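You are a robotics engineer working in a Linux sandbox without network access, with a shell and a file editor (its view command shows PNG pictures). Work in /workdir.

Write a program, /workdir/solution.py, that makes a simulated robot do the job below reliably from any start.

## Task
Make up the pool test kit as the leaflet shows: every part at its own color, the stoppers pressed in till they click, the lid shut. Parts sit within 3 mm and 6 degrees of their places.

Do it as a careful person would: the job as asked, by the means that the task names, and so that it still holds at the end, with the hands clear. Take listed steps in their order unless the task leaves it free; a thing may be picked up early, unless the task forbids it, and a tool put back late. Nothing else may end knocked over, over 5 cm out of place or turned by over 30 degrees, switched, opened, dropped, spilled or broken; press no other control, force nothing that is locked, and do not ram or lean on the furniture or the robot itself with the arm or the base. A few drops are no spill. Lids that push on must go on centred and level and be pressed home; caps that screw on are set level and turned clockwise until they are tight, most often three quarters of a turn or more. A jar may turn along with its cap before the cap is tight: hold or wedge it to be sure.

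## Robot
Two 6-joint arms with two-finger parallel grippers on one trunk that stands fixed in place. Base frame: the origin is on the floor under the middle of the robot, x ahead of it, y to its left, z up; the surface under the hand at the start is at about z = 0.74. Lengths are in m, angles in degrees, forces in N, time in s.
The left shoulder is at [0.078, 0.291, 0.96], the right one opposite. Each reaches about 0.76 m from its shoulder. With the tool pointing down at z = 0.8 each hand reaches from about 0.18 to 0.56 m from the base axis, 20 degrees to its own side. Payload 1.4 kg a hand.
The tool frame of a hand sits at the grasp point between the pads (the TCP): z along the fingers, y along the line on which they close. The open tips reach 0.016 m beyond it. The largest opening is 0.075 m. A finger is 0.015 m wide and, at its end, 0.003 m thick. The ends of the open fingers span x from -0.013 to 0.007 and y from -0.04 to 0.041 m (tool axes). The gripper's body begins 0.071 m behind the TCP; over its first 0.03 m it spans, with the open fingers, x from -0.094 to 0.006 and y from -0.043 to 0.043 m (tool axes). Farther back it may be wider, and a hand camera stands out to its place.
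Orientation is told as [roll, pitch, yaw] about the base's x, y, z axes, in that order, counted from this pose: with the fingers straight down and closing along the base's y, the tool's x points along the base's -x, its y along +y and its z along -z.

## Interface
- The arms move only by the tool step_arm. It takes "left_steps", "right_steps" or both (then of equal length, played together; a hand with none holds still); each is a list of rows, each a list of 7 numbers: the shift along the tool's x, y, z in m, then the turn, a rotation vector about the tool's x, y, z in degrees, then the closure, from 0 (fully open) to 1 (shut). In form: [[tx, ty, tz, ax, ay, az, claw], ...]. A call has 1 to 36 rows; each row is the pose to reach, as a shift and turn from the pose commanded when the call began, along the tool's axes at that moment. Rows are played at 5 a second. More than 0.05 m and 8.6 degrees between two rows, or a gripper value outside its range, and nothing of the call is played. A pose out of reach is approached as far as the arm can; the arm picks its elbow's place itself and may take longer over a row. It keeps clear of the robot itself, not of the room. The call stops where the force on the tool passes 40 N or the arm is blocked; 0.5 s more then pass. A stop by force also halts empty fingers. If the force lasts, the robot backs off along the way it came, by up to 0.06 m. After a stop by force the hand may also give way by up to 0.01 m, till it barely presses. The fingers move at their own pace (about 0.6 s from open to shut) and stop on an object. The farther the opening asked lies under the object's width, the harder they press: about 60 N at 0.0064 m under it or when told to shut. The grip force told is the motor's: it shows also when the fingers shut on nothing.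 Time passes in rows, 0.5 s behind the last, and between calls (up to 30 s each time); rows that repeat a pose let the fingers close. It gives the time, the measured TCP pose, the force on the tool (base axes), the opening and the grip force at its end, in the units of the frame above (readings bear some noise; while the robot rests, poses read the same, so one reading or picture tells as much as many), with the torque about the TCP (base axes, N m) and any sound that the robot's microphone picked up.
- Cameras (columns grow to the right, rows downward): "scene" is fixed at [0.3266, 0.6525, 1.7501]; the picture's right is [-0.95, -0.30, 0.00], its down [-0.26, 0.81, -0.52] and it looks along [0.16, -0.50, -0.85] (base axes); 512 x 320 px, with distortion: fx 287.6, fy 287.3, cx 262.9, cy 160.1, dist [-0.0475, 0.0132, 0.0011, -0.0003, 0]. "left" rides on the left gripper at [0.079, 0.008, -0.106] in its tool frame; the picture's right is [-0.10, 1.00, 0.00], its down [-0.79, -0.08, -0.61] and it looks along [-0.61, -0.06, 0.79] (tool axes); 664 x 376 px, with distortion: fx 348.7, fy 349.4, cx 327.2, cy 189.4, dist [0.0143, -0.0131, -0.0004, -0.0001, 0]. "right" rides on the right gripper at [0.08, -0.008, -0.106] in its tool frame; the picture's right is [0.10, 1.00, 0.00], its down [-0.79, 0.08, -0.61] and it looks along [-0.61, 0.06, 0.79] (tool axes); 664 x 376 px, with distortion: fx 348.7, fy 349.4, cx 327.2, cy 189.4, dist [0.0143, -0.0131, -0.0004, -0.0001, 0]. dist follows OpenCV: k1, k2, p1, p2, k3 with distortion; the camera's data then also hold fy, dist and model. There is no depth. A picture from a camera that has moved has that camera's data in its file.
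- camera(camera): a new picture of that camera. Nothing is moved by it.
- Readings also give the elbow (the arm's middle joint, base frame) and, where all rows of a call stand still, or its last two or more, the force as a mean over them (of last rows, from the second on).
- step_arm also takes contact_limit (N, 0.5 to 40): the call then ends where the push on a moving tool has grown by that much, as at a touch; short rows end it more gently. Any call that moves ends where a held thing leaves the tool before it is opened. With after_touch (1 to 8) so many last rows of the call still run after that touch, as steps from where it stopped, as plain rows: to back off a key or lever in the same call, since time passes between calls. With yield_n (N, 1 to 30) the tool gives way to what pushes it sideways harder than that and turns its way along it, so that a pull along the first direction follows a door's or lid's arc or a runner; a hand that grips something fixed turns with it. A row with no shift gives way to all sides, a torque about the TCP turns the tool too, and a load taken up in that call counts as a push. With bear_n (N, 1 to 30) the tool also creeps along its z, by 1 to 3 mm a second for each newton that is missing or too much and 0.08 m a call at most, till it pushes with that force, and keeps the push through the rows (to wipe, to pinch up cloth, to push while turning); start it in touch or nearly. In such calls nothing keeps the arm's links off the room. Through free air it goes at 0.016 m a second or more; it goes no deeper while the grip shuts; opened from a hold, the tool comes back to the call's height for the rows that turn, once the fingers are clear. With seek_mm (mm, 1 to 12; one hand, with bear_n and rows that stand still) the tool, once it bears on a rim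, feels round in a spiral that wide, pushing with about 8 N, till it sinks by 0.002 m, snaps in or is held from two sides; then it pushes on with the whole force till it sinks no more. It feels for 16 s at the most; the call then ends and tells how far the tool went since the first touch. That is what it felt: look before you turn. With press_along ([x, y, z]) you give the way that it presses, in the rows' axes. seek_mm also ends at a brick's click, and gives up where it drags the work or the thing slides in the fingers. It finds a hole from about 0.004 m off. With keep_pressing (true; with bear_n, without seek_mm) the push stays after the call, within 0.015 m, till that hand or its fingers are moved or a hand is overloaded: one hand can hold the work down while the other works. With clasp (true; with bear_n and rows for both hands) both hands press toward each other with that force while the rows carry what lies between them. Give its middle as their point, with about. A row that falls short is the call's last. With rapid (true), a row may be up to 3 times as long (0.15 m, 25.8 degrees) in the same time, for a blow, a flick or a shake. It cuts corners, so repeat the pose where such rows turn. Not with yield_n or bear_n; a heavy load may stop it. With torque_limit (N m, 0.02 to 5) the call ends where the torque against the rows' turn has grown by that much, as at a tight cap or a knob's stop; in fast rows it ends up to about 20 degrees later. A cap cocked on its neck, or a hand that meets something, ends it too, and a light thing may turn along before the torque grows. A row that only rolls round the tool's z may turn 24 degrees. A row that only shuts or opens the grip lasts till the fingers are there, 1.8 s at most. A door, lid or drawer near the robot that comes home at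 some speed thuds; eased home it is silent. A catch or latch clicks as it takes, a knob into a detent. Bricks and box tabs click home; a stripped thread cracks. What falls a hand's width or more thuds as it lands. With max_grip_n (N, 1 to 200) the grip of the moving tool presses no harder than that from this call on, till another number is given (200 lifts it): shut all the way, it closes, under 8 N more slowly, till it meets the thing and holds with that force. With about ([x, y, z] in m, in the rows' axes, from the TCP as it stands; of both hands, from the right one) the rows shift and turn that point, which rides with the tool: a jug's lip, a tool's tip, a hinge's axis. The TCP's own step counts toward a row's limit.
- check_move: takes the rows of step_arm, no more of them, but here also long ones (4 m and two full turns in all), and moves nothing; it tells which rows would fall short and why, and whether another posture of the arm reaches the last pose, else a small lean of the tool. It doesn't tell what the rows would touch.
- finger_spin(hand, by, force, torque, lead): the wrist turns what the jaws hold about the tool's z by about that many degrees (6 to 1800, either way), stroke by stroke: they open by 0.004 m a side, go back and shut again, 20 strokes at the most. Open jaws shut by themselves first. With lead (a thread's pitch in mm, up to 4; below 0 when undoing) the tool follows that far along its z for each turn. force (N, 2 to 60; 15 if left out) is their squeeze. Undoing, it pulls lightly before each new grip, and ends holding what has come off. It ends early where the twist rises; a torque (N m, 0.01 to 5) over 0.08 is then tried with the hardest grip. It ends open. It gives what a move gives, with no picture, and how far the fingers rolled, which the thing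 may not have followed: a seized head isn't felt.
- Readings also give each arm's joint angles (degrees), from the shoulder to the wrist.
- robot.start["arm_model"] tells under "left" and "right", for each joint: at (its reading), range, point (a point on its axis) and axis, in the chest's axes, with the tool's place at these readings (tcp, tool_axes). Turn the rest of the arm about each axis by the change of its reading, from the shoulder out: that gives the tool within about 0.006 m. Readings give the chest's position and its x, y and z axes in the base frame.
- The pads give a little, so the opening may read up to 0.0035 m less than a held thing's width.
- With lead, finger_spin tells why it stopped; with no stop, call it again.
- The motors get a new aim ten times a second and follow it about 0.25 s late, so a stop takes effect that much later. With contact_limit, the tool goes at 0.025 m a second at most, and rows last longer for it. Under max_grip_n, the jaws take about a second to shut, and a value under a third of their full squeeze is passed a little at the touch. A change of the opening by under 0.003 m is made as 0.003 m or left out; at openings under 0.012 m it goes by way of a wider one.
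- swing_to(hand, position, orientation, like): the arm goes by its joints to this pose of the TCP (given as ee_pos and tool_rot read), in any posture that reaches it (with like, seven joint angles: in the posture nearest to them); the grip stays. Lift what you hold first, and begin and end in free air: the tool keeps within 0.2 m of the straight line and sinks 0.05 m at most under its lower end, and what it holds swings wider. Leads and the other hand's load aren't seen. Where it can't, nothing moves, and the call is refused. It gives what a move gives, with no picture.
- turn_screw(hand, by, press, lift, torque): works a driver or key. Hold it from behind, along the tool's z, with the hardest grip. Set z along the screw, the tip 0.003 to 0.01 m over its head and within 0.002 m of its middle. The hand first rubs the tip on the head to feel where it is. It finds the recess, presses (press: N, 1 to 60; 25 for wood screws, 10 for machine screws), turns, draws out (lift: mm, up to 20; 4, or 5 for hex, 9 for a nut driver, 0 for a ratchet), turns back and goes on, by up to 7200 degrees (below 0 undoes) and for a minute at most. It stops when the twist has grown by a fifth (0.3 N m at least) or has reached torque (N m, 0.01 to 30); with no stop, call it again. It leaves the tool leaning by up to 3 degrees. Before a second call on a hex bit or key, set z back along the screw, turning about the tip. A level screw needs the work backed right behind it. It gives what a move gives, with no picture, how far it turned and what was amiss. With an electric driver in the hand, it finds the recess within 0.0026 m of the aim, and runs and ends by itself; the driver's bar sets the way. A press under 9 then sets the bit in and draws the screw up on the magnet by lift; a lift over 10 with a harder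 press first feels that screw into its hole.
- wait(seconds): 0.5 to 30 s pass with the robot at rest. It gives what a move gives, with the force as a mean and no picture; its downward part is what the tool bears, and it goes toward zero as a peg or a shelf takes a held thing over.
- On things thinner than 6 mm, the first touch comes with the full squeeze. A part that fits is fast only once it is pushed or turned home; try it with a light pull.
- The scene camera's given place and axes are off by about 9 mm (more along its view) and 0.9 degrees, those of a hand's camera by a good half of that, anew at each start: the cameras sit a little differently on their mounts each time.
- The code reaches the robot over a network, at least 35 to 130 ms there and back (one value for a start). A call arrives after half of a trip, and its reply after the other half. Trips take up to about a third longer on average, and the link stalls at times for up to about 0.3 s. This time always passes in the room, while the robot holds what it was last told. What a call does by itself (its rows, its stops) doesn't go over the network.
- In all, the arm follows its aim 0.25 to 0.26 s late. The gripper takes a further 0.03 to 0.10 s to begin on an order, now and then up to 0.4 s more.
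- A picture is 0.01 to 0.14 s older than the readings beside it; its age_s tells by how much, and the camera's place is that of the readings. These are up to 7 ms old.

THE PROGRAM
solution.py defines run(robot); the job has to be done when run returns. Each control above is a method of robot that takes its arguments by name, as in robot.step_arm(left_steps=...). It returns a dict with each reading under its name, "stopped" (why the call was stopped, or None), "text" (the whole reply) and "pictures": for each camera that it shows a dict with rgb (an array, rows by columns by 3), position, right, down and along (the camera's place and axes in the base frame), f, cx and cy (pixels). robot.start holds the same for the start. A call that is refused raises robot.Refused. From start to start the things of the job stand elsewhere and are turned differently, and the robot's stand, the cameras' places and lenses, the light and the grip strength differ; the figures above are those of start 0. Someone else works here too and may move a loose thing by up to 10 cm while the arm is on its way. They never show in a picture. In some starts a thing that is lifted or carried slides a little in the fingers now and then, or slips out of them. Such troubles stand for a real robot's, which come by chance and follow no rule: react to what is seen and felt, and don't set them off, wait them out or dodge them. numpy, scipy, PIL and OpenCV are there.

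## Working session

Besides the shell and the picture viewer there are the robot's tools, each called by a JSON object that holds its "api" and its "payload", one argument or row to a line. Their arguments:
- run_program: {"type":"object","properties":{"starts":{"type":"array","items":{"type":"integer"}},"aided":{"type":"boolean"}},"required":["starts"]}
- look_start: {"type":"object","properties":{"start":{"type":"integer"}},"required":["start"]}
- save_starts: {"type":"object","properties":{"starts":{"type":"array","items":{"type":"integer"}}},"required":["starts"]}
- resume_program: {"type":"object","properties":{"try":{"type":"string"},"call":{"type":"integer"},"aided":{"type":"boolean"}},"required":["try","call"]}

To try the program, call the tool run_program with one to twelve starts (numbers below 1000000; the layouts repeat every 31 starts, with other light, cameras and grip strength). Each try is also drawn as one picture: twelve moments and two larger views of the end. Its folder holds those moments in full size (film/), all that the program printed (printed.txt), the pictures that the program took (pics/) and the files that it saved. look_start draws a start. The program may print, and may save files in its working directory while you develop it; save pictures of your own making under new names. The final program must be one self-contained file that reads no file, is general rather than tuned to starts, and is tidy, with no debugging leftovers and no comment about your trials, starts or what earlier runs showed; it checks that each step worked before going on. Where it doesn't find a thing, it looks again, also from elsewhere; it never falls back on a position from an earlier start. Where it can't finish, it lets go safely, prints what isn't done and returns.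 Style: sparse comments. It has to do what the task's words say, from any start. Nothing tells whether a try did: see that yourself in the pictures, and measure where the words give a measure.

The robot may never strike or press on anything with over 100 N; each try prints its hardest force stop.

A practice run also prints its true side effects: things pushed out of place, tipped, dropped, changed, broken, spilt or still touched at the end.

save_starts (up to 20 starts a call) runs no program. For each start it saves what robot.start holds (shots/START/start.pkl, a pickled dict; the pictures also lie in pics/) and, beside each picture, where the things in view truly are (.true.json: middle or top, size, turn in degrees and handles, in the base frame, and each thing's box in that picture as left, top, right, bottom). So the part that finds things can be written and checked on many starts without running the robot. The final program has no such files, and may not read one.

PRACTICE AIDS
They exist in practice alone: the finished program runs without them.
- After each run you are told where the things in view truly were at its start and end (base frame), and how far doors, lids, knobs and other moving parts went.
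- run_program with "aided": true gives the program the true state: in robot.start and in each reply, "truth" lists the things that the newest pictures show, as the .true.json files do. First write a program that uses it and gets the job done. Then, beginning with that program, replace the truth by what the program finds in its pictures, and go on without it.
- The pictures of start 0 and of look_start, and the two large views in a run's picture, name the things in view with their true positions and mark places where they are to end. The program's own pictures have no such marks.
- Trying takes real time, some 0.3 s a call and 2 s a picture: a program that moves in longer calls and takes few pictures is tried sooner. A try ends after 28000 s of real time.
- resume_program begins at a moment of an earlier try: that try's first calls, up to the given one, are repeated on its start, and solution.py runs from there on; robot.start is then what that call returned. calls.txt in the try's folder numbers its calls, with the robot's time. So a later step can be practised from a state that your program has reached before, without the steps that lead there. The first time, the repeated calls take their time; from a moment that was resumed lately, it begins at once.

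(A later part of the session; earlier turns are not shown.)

```bash
cd /workdir && wc -l src/*.py dev/*.py tools/*.py && cat build.sh && cat src/a_base.py src/b_vision.py
```

```text
   241 src/a_base.py
   163 src/b_vision.py
   131 src/c_case.py
   371 src/d_parts.py
    73 src/e_space.py
   194 src/f_arm.py
   157 src/g_survey.py
   105 src/h_plan.py
   176 src/i_job.py
     9 dev/collect.py
    56 dev/util.py
    14 dev/x1.py
     6 dev/x2.py
    25 dev/x3.py
    23 dev/x4.py
    25 dev/x5.py
    24 tools/armfit.py
    24 tools/ba1.py
    10 tools/c1.py
    11 tools/c2.py
    15 tools/c3.py
    36 tools/c4.py
    20 tools/c5.py
    28 tools/cal0.py
    18 tools/d1.py
    11 tools/d2.py
    25 tools/gauge.py
    17 tools/geo.py
    36 tools/kin.py
    23 tools/layouts.py
    13 tools/m1.py
    15 tools/m2.py
    16 tools/mont.py
    24 tools/p0.py
    26 tools/p1.py
    22 tools/pr.py
    59 tools/prof.py
    27 tools/replay.py
    89 tools/ringfit.py
    12 tools/show.py
    17 tools/t1.py
    32 tools/t2.py
    42 tools/t3.py
     6 tools/t4.py
    22 tools/t5.py
    30 tools/t6.py
    20 tools/t7.py
    10 tools/t8.py
    29 tools/t9.py
  2578 total
#!/bin/bash
cd /workdir; cat src/*.py ${1:+dev/util.py} $@ > solution.py; python3 -c "import solution" 
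"""Makes up the pool test kit in the leaflet's order and shuts its lid.

Both arms first calibrate themselves on the case's colour rings. Each part is then found
with the hand cameras, measured in the fingers, felt into its place and checked there.
Lengths are in metres unless marked mm; the world frame is level, with the table at TABLE.
"""
import copy
import functools
import itertools

import cv2
import numpy as np
from scipy.optimize import least_squares
from scipy.spatial.transform import Rotation

MM = 0.001
TABLE = 0.74
UP = np.array([0.0, 0.0, 1.0])
rad = np.radians


class Trouble(Exception):
    """A step did not work out."""


# ---------------------------------------------------------------- poses

def pose(rotation=np.eye(3), position=(0, 0, 0)):
    matrix = np.zeros(np.broadcast_shapes(np.shape(rotation)[:-2], np.shape(position)[:-1]) + (4, 4))
    matrix[..., :3, :3], matrix[..., :3, 3], matrix[..., 3, 3] = rotation, position, 1
    return matrix


def turn(vector):
    return cv2.Rodrigues(np.array(vector, float))[0]


def step(six):
    return pose(turn(six[3:]), six[:3])


def six_of(matrix):
    return np.r_[matrix[:3, 3], Rotation.from_matrix(matrix[:3, :3]).as_rotvec()]


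def shift(x=0.0, y=0.0, z=0.0):
    return pose(position=(x, y, z))


def standing(x, y, yaw=0.0, z=TABLE):
    return pose(turn([0, 0, yaw]), (x, y, z))


def inv(matrix):
    return np.linalg.inv(matrix)


def apply(matrix, points):
    return points @ np.swapaxes(matrix[..., :3, :3], -1, -2) + (
        matrix[:3, 3] if matrix.ndim == 2 else matrix[..., None, :3, 3])


def unit(vectors):
    return vectors / (np.linalg.norm(vectors, axis=-1, keepdims=True) + 1e-12)


def yaw_of(matrix):
    return np.arctan2(matrix[1, 0], matrix[0, 0])


def lean_of(matrix):
    return np.arccos(np.clip(matrix[2, 2], -1, 1))


def tool_axes(yaw, tilt, roll=0.0):
    """Fingers pointing down, then tilted forward, with the camera behind them."""
    angles = np.stack(np.broadcast_arrays(yaw, np.negative(tilt), roll), -1)
    return Rotation.from_euler('ZYX', angles).as_matrix() * [-1, 1, -1]


# ---------------------------------------------------------------- solids

FAR = 0.03


def solid(frame, low, high, rounded=False):
    """A box between two corners in `frame`, or the upright cylinder within it."""
    low, high = np.array(low, float), np.array(high, float)
    half = (high - low) / 2
    return frame @ shift(*(low + high) / 2), half, min(half[:2]) if rounded else 0.0


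def clearance(points, radii, solids):
    """The least gap (FAR at most) between each set of spheres and the solids."""
    flat = points.reshape(-1, 3).astype(np.float32)
    radii = np.broadcast_to(radii, points.shape[:-1]).ravel()
    gaps = np.full(len(flat), FAR)
    columns, reach = np.ascontiguousarray(flat.T), FAR + radii.max(initial=0)
    for frame, half, rounding in solids:
        extent = abs(frame[:3, :3]) @ half + reach
        near = np.flatnonzero(abs(columns[2] - frame[2, 3]) < extent[2])
        for axis in (1, 0):
            near = near[abs(columns[axis, near] - frame[axis, 3]) < extent[axis]]
        if len(near):
            x, y, z = (abs((flat[near] - frame[:3, 3]) @ frame[:3, :3]) - half + [rounding, rounding, 0]).T
            side = np.hypot(np.maximum(x, 0), np.maximum(y, 0)) + np.minimum(np.maximum(x, y), 0) - rounding
            distance = np.hypot(np.maximum(side, 0), np.maximum(z, 0)) + np.minimum(np.maximum(side, z), 0)
            gaps[near] = np.minimum(gaps[near], distance - radii[near])
    return gaps.reshape(points.shape[:-1]).min(-1)


def unhidden(eyes, points, solids):
    """Which points no solid hides from the eyes."""
    shown = np.ones(np.broadcast_shapes(eyes.shape, points.shape)[:-1], bool)
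    for frame, half, rounding in solids:
        start = (eyes - frame[:3, 3]) @ frame[:3, :3]
        way = (points - eyes) @ frame[:3, :3] + 1e-9
        bound = np.sign(way) * (half - [0.1 * rounding, 0.1 * rounding, 0])
        enter, leave = ((-bound - start) / way).max(-1), ((bound - start) / way).min(-1)
        shown &= (enter > leave) | (leave < 0) | (enter > 0.99)
    return shown


# ---------------------------------------------------------------- arm kinematics

UPPER_ARM, FOREARM, FOREARM_RISE, WRIST, HAND, HAND_OFFSET = 0.264, 0.245, 0.06, 0.074, 0.1663, 0.044
JOINT_LOW = rad([-140, -88, -88, -88, -88, -118])
JOINT_HIGH = rad([140, 118, 85, 88, 88, 118])


def shoulder(side):
    return np.array([0.06, 0.3 * side, 0.96])


def forward(side, joints):
    """Tool poses, and the places of the shoulder, elbow and the two wrist joints."""
    q = np.asarray(joints)[..., None]
    s, c = np.sin(q[..., 0, :]), np.cos(q[..., 0, :])
    out, across = np.concatenate([c, s, 0 * c], -1), np.concatenate([-s, c, 0 * c], -1)
    a2 = q[..., 1, :]
    a3 = a2 + q[..., 2, :]
    a4 = a3 + q[..., 3, :]

    def ahead(angle):
        return np.cos(angle) * out - np.sin(angle) * UP

    def above(angle):
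        return np.sin(angle) * out + np.cos(angle) * UP

    root = shoulder(side) + 0.02 * out
    elbow = root + UPPER_ARM * above(a2)
    bend = elbow + FOREARM * ahead(a3) + FOREARM_RISE * above(a3)
    wrist = bend + WRIST * ahead(a4)
    s5, c5, s6, c6 = np.sin(q[..., 4, :]), np.cos(q[..., 4, :]), np.sin(q[..., 5, :]), np.cos(q[..., 5, :])
    z = c5 * ahead(a4) + s5 * across
    level = c5 * across - s5 * ahead(a4)
    x, y = s6 * level - c6 * above(a4), c6 * level + s6 * above(a4)
    tool = np.zeros(q.shape[:-2] + (4, 4))
    tool[..., :3, :] = np.stack([x, y, z, wrist + HAND * z + HAND_OFFSET * x], -1)
    tool[..., 3, 3] = 1
    return tool, np.stack([root, elbow, bend, wrist], -2)


def inverse(side, tool):
    """Joint angles for tool poses; NaN where there are none."""
    x, y, z = tool[..., :3, 0], tool[..., :3, 1], tool[..., :3, 2]
    w = tool[..., :3, 3] - HAND * z - HAND_OFFSET * x - shoulder(side)
    q1 = np.arctan2(w[..., 1], w[..., 0])
    s, c = np.sin(q1), np.cos(q1)
    pitch = np.arctan2(-z[..., 2], z[..., 0] * c + z[..., 1] * s)
    q5 = np.arcsin(np.clip(z[..., 1] * c - z[..., 0] * s, -1, 1))
    r = np.hypot(w[..., 0], w[..., 1]) - 0.02 - WRIST * np.cos(pitch)
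    v = w[..., 2] + WRIST * np.sin(pitch)
    span = np.hypot(r, v)
    cosine = (UPPER_ARM ** 2 + span ** 2 - FOREARM ** 2 - FOREARM_RISE ** 2) / (2 * UPPER_ARM * span)
    q2 = np.arctan2(r, v) - np.arccos(np.where(abs(cosine) < 0.995, cosine, np.nan))
    a3 = np.arctan2(UPPER_ARM * np.cos(q2) - v, r - UPPER_ARM * np.sin(q2)) + np.arctan2(FOREARM_RISE, FOREARM)
    above = np.stack([np.sin(pitch) * c, np.sin(pitch) * s, np.cos(pitch)], -1)
    q6 = np.arctan2((y * above).sum(-1), -(x * above).sum(-1))
    return np.stack([q1, q2, a3 - q2, pitch - a3, q5, q6], -1)


def joint_margin(joints):
    return np.nan_to_num(np.minimum(joints - JOINT_LOW, JOINT_HIGH - joints), nan=-1.0).min(-1)


def gravity_torques(side, joints):
    tool, places = forward(side, joints)
    root, elbow, bend, wrist = np.moveaxis(places, -2, 0)
    centres = [(1.47, (root + elbow) / 2), (0.98, (elbow + bend) / 2), (0.47, wrist),
               (1.0, wrist + 0.06 * tool[..., :3, 2])]
    across = np.cross(UP, unit(root - shoulder(side)))
    axes = [across, across, across, np.cross(unit(wrist - bend), across)]
    torques = np.zeros(np.shape(joints))
    for k, (axis, place) in enumerate(zip(axes, (root, elbow, bend, wrist))):
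        moment = sum(mass * (centre - place) for mass, centre in centres[k:])
        torques[..., k + 1] = (np.cross(moment, -9.81 * UP) * axis).sum(-1)
    return torques


# ---------------------------------------------------------------- the hand's shape

# Cuts through a finger, in mm: height along the tool's z, far edge in x, thickness.
FINGER = np.array([[15.5, -6, 2.5], [0, -19, 5], [-11, -27, 7], [-30, -40, 15], [-48, -56, 23],
                   [-55, -94, 24], [-62, -94, 24]]) * MM
FINGER_FRONT = 5.5 * MM
WIDEST = 0.075


def finger_cut(z):
    return np.interp(-z, -FINGER[:, 0], FINGER[:, 1]), np.interp(-z, -FINGER[:, 0], FINGER[:, 2])


def hand_pieces(gap):
    """The fingers and their rails as convex point sets in the tool frame."""
    pieces = []
    for sign in (1, -1):
        cuts = [[(x, sign * (gap / 2 + y), z) for x in (far, FINGER_FRONT) for y in (0, thick)]
                for z, far, thick in FINGER]
        pieces += [np.array(a + b) for a, b in zip(cuts[:-2], cuts[1:])]
    half = max(0.05, gap / 2 + 0.025)
    return pieces + [np.array(list(itertools.product((-0.094, 0.007), (-half, half), (-0.061, -0.085))))]


@functools.lru_cache(64)
def hand_spheres(gap):
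    """The whole hand as rows of x, y, z and radius in the tool frame."""
    spheres = []
    for z in np.array([15, 9, 2, -6, -14, -23, -33, -44, -55]) * MM:
        far, thick = finger_cut(z)
        radius = thick / 2
        count = int((FINGER_FRONT - far) / max(1.4 * radius, 0.005)) + 1
        for x in np.linspace(far + radius, FINGER_FRONT - radius, count):
            spheres += [(x, sign * (gap / 2 + radius), z, radius) for sign in (1, -1)]
    half = max(0.046, gap / 2 + 0.025) - 0.012
    spheres += [(x, y, -0.073, 0.013) for x in np.linspace(-0.083, -0.005, 5) for y in np.linspace(-half, half, 6)]
    spheres += [(-HAND_OFFSET, 0, z, 0.031) for z in (-0.1, -0.125, -0.15)]
    spheres += [(x, 0, -0.113, 0.007) for x in np.linspace(0, 0.065, 6)]
    return np.array(spheres + [(-0.084, 0, -0.095, 0.018), (0.086, 0, -0.114, 0.02)])


# ---------------------------------------------------------------- pictures

def sample(image, pixels):
    flat = np.clip(np.nan_to_num(pixels.reshape(1, -1, 2)), -9, 9999).astype(np.float32)
    parts = [cv2.remap(image, flat[:, i:i + 30000], None, cv2.INTER_LINEAR, borderMode=cv2.BORDER_REPLICATE)[0]
             for i in range(0, flat.shape[1], 30000)]
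    return np.concatenate(parts or [np.zeros(0, image.dtype)]).reshape(pixels.shape[:-1] + image.shape[2:])


def log_colour(rgb):
    return np.log(np.asarray(rgb, np.float32) + 12)


class Picture:
    """A hand camera's picture; `camera` is its best known pose in the world."""

    def __init__(self, data, arm):
        self.rgb = np.ascontiguousarray(data['rgb'], np.uint8)
        self.focal = np.array([data['f'], data.get('fy', data['f'])])
        self.centre = np.array([data['cx'], data['cy']])
        self.dist = np.array(data.get('dist', np.zeros(5)), float)
        self.size = np.array(self.rgb.shape[1::-1])
        self.arm, self.joints, self.gap = arm, arm.joints, arm.gap
        self.locate()

    def locate(self):
        self.camera = self.arm.tool(self.joints) @ self.arm.lens
        self.hand = np.zeros(self.rgb.shape[:2], np.uint8)
        self.paint(self.hand, hand_pieces(self.gap), self.tool, 4)

    @property
    def tool(self):
        return self.camera @ inv(self.arm.lens)

    @property
    def eye(self):
        return self.camera[:3, 3]

    def project(self, points, camera=None):
        camera = self.camera if camera is None else camera
        local = (points - camera[:3, 3]) @ camera[:3, :3]
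        flat = local[..., :2] / np.maximum(local[..., 2:], 0.005)
        r2 = np.minimum((flat ** 2).sum(-1, keepdims=True), 1.6)
        pixels = flat * (1 + self.dist[0] * r2 + self.dist[1] * r2 ** 2) * self.focal + self.centre
        return np.where(local[..., 2:] > 0, pixels, -999.0)

    def on_plane(self, pixels, height):
        flat = (np.asarray(pixels, float) - self.centre) / self.focal
        r2 = (flat ** 2).sum(-1, keepdims=True)
        flat = flat / (1 + self.dist[0] * r2 + self.dist[1] * r2 ** 2)
        rays = np.concatenate([flat, np.ones_like(r2)], -1) @ self.camera[:3, :3].T
        return self.eye + rays * (height - self.eye[2]) / np.minimum(rays[..., 2:], -1e-3)

    def paint(self, mask, pieces, frame, grow):
        for piece in pieces:
            points = apply(frame, piece)
            points = points[(points - self.eye) @ self.camera[:3, 2] > 0.01]
            if len(points) > 2:
                hull = cv2.convexHull(self.project(points).round().astype(np.int32))
                cv2.fillConvexPoly(mask, hull, 255)
                if grow:
                    cv2.polylines(mask, [hull], True, 255, 2 * grow)

    def colours(self, pixels):
        return sample(self.rgb, pixels) * self.arm.balance

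    def shows(self, pixels, hidden=None):
        inside = ((pixels > 2) & (pixels < self.size - 3)).all(-1)
        return inside & (sample(self.hand if hidden is None else hidden, pixels) < 1)


class Outline:
    """Points on a thing's edges, each with the edge's direction, the way out across it, and its kind."""

    def __init__(self):
        self.rows = []

    def add(self, points, along, outward, kind):
        points = np.atleast_2d(points)
        columns = [np.broadcast_to(np.asarray(c, float), (len(points), 3)) for c in (points, along, outward, kind)]
        self.rows.append(np.stack(columns, 1))

    def line(self, start, end, outward, kind, spacing=0.004):
        start, end = np.array(start, float), np.array(end, float)
        count = max(2, int(np.linalg.norm(end - start) / spacing))
        self.add(start + (np.arange(count)[:, None] + 0.5) / count * (end - start), unit(end - start), outward, kind)

    def circle(self, centre, radius, kind, count=28):
        angles = np.linspace(0, 2 * np.pi, count, endpoint=False)
        out = np.c_[np.cos(angles), np.sin(angles), 0 * angles]
        self.add(np.array(centre) + radius * out, np.cross(UP, out), out, kind)

    def array(self):
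        return np.concatenate(self.rows) if self.rows else np.zeros((0, 4, 3))


def find_edges(picture, frame, outline, reach, hidden, judge):
    """Searches across each edge point; `judge` rates the colour steps met on the way."""
    points = apply(frame, outline[:, 0])
    pixels = picture.project(points)
    along = picture.project(points + 1e-4 * outline[:, 1] @ frame[:3, :3].T) - pixels
    out = picture.project(points + 1e-3 * outline[:, 2] @ frame[:3, :3].T) - pixels
    normals = unit(along[:, ::-1] * [-1, 1])
    breadth = (normals * out).sum(1)
    normals *= np.sign(breadth)[:, None]
    usable = picture.shows(pixels, hidden) & (abs(breadth) > 0.25)
    outline, pixels, normals = outline[usable], pixels[usable], normals[usable]
    if not usable.any():
        return outline, pixels, normals, 0
    offsets = np.arange(-reach - 3, reach + 3.01, 0.25)
    track = pixels[:, None] + normals[:, None] * offsets[:, None]
    colours = picture.colours(track)
    centres = np.arange(12, len(offsets) - 12)
    rating = judge(log_colour(colours), centres, outline[:, 3])
    best = (rating * np.exp(-0.5 * (offsets[centres] / reach) ** 2)).argmax(1)
    rows = np.arange(len(best))[:, None]
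    at = centres[best][:, None]
    window = at + np.arange(-5, 6)
    contrast = unit(colours[rows, at + 4] - colours[rows, at - 4])
    slope = ((colours[rows, window + 2] - colours[rows, window - 2]) * contrast).sum(2)
    slope = np.maximum(slope - 0.5 * slope.max(1, keepdims=True), 0) + 1e-6
    found = (slope * offsets[window]).sum(1) / slope.sum(1)
    good = rating[rows[:, 0], best] > 0.2
    return outline[good], (pixels + normals * found[:, None])[good], normals[good], usable.sum()


def known_step(logs, centres, steps):
    """Rates steps against the change of log colour that each edge should show."""
    axis = steps - 0.6 * steps.mean(1, keepdims=True)
    axis = axis / (axis * steps).sum(1, keepdims=True)
    level = (logs * axis[:, None]).sum(2)
    return np.minimum(level[:, centres + 3] - level[:, centres - 3], 1.5)


class Fit:
    """A thing's pose from its edges, held near a prior pose by `spread` (six sigmas or a covariance)."""

    def __init__(self, picture, prior, spread, outline_at, judge, hidden=None, reaches=(5, 3, 2, 1.5), start=None):
        spread = np.asarray(spread, float)
        weight = np.diag(spread ** -2) if spread.ndim == 1 else inv(spread)
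        self.pose = prior if start is None else start
        for reach in reaches:
            edges, pixels, normals, self.tried = find_edges(
                picture, self.pose, outline_at(self.pose), reach, hidden, judge)
            scale = max(0.45, reach / 3)

            def misses(frame):
                return ((picture.project(apply(frame, edges[:, 0])) - pixels) * normals).sum(1)

            for _ in range(4):
                miss = misses(self.pose)
                slopes = np.stack([(misses(self.pose @ step(d)) - miss) / 1e-5 for d in np.eye(6) * 1e-5], 1)
                trust = 1 / (1 + (miss / scale) ** 2) / (2 * scale) ** 2
                self.information = slopes.T @ (slopes * trust[:, None])
                drift = six_of(inv(prior) @ self.pose)
                self.pose = self.pose @ step(-np.linalg.solve(
                    self.information + weight, slopes.T @ (trust * miss) + weight @ drift))
        self.edges, self.pixels, self.miss = edges, pixels, misses(self.pose)
        self.hits = int((abs(self.miss) < 0.9).sum())
        self.share = self.hits / max(self.tried, 1)
        self.covariance = inv(self.information + weight)
```

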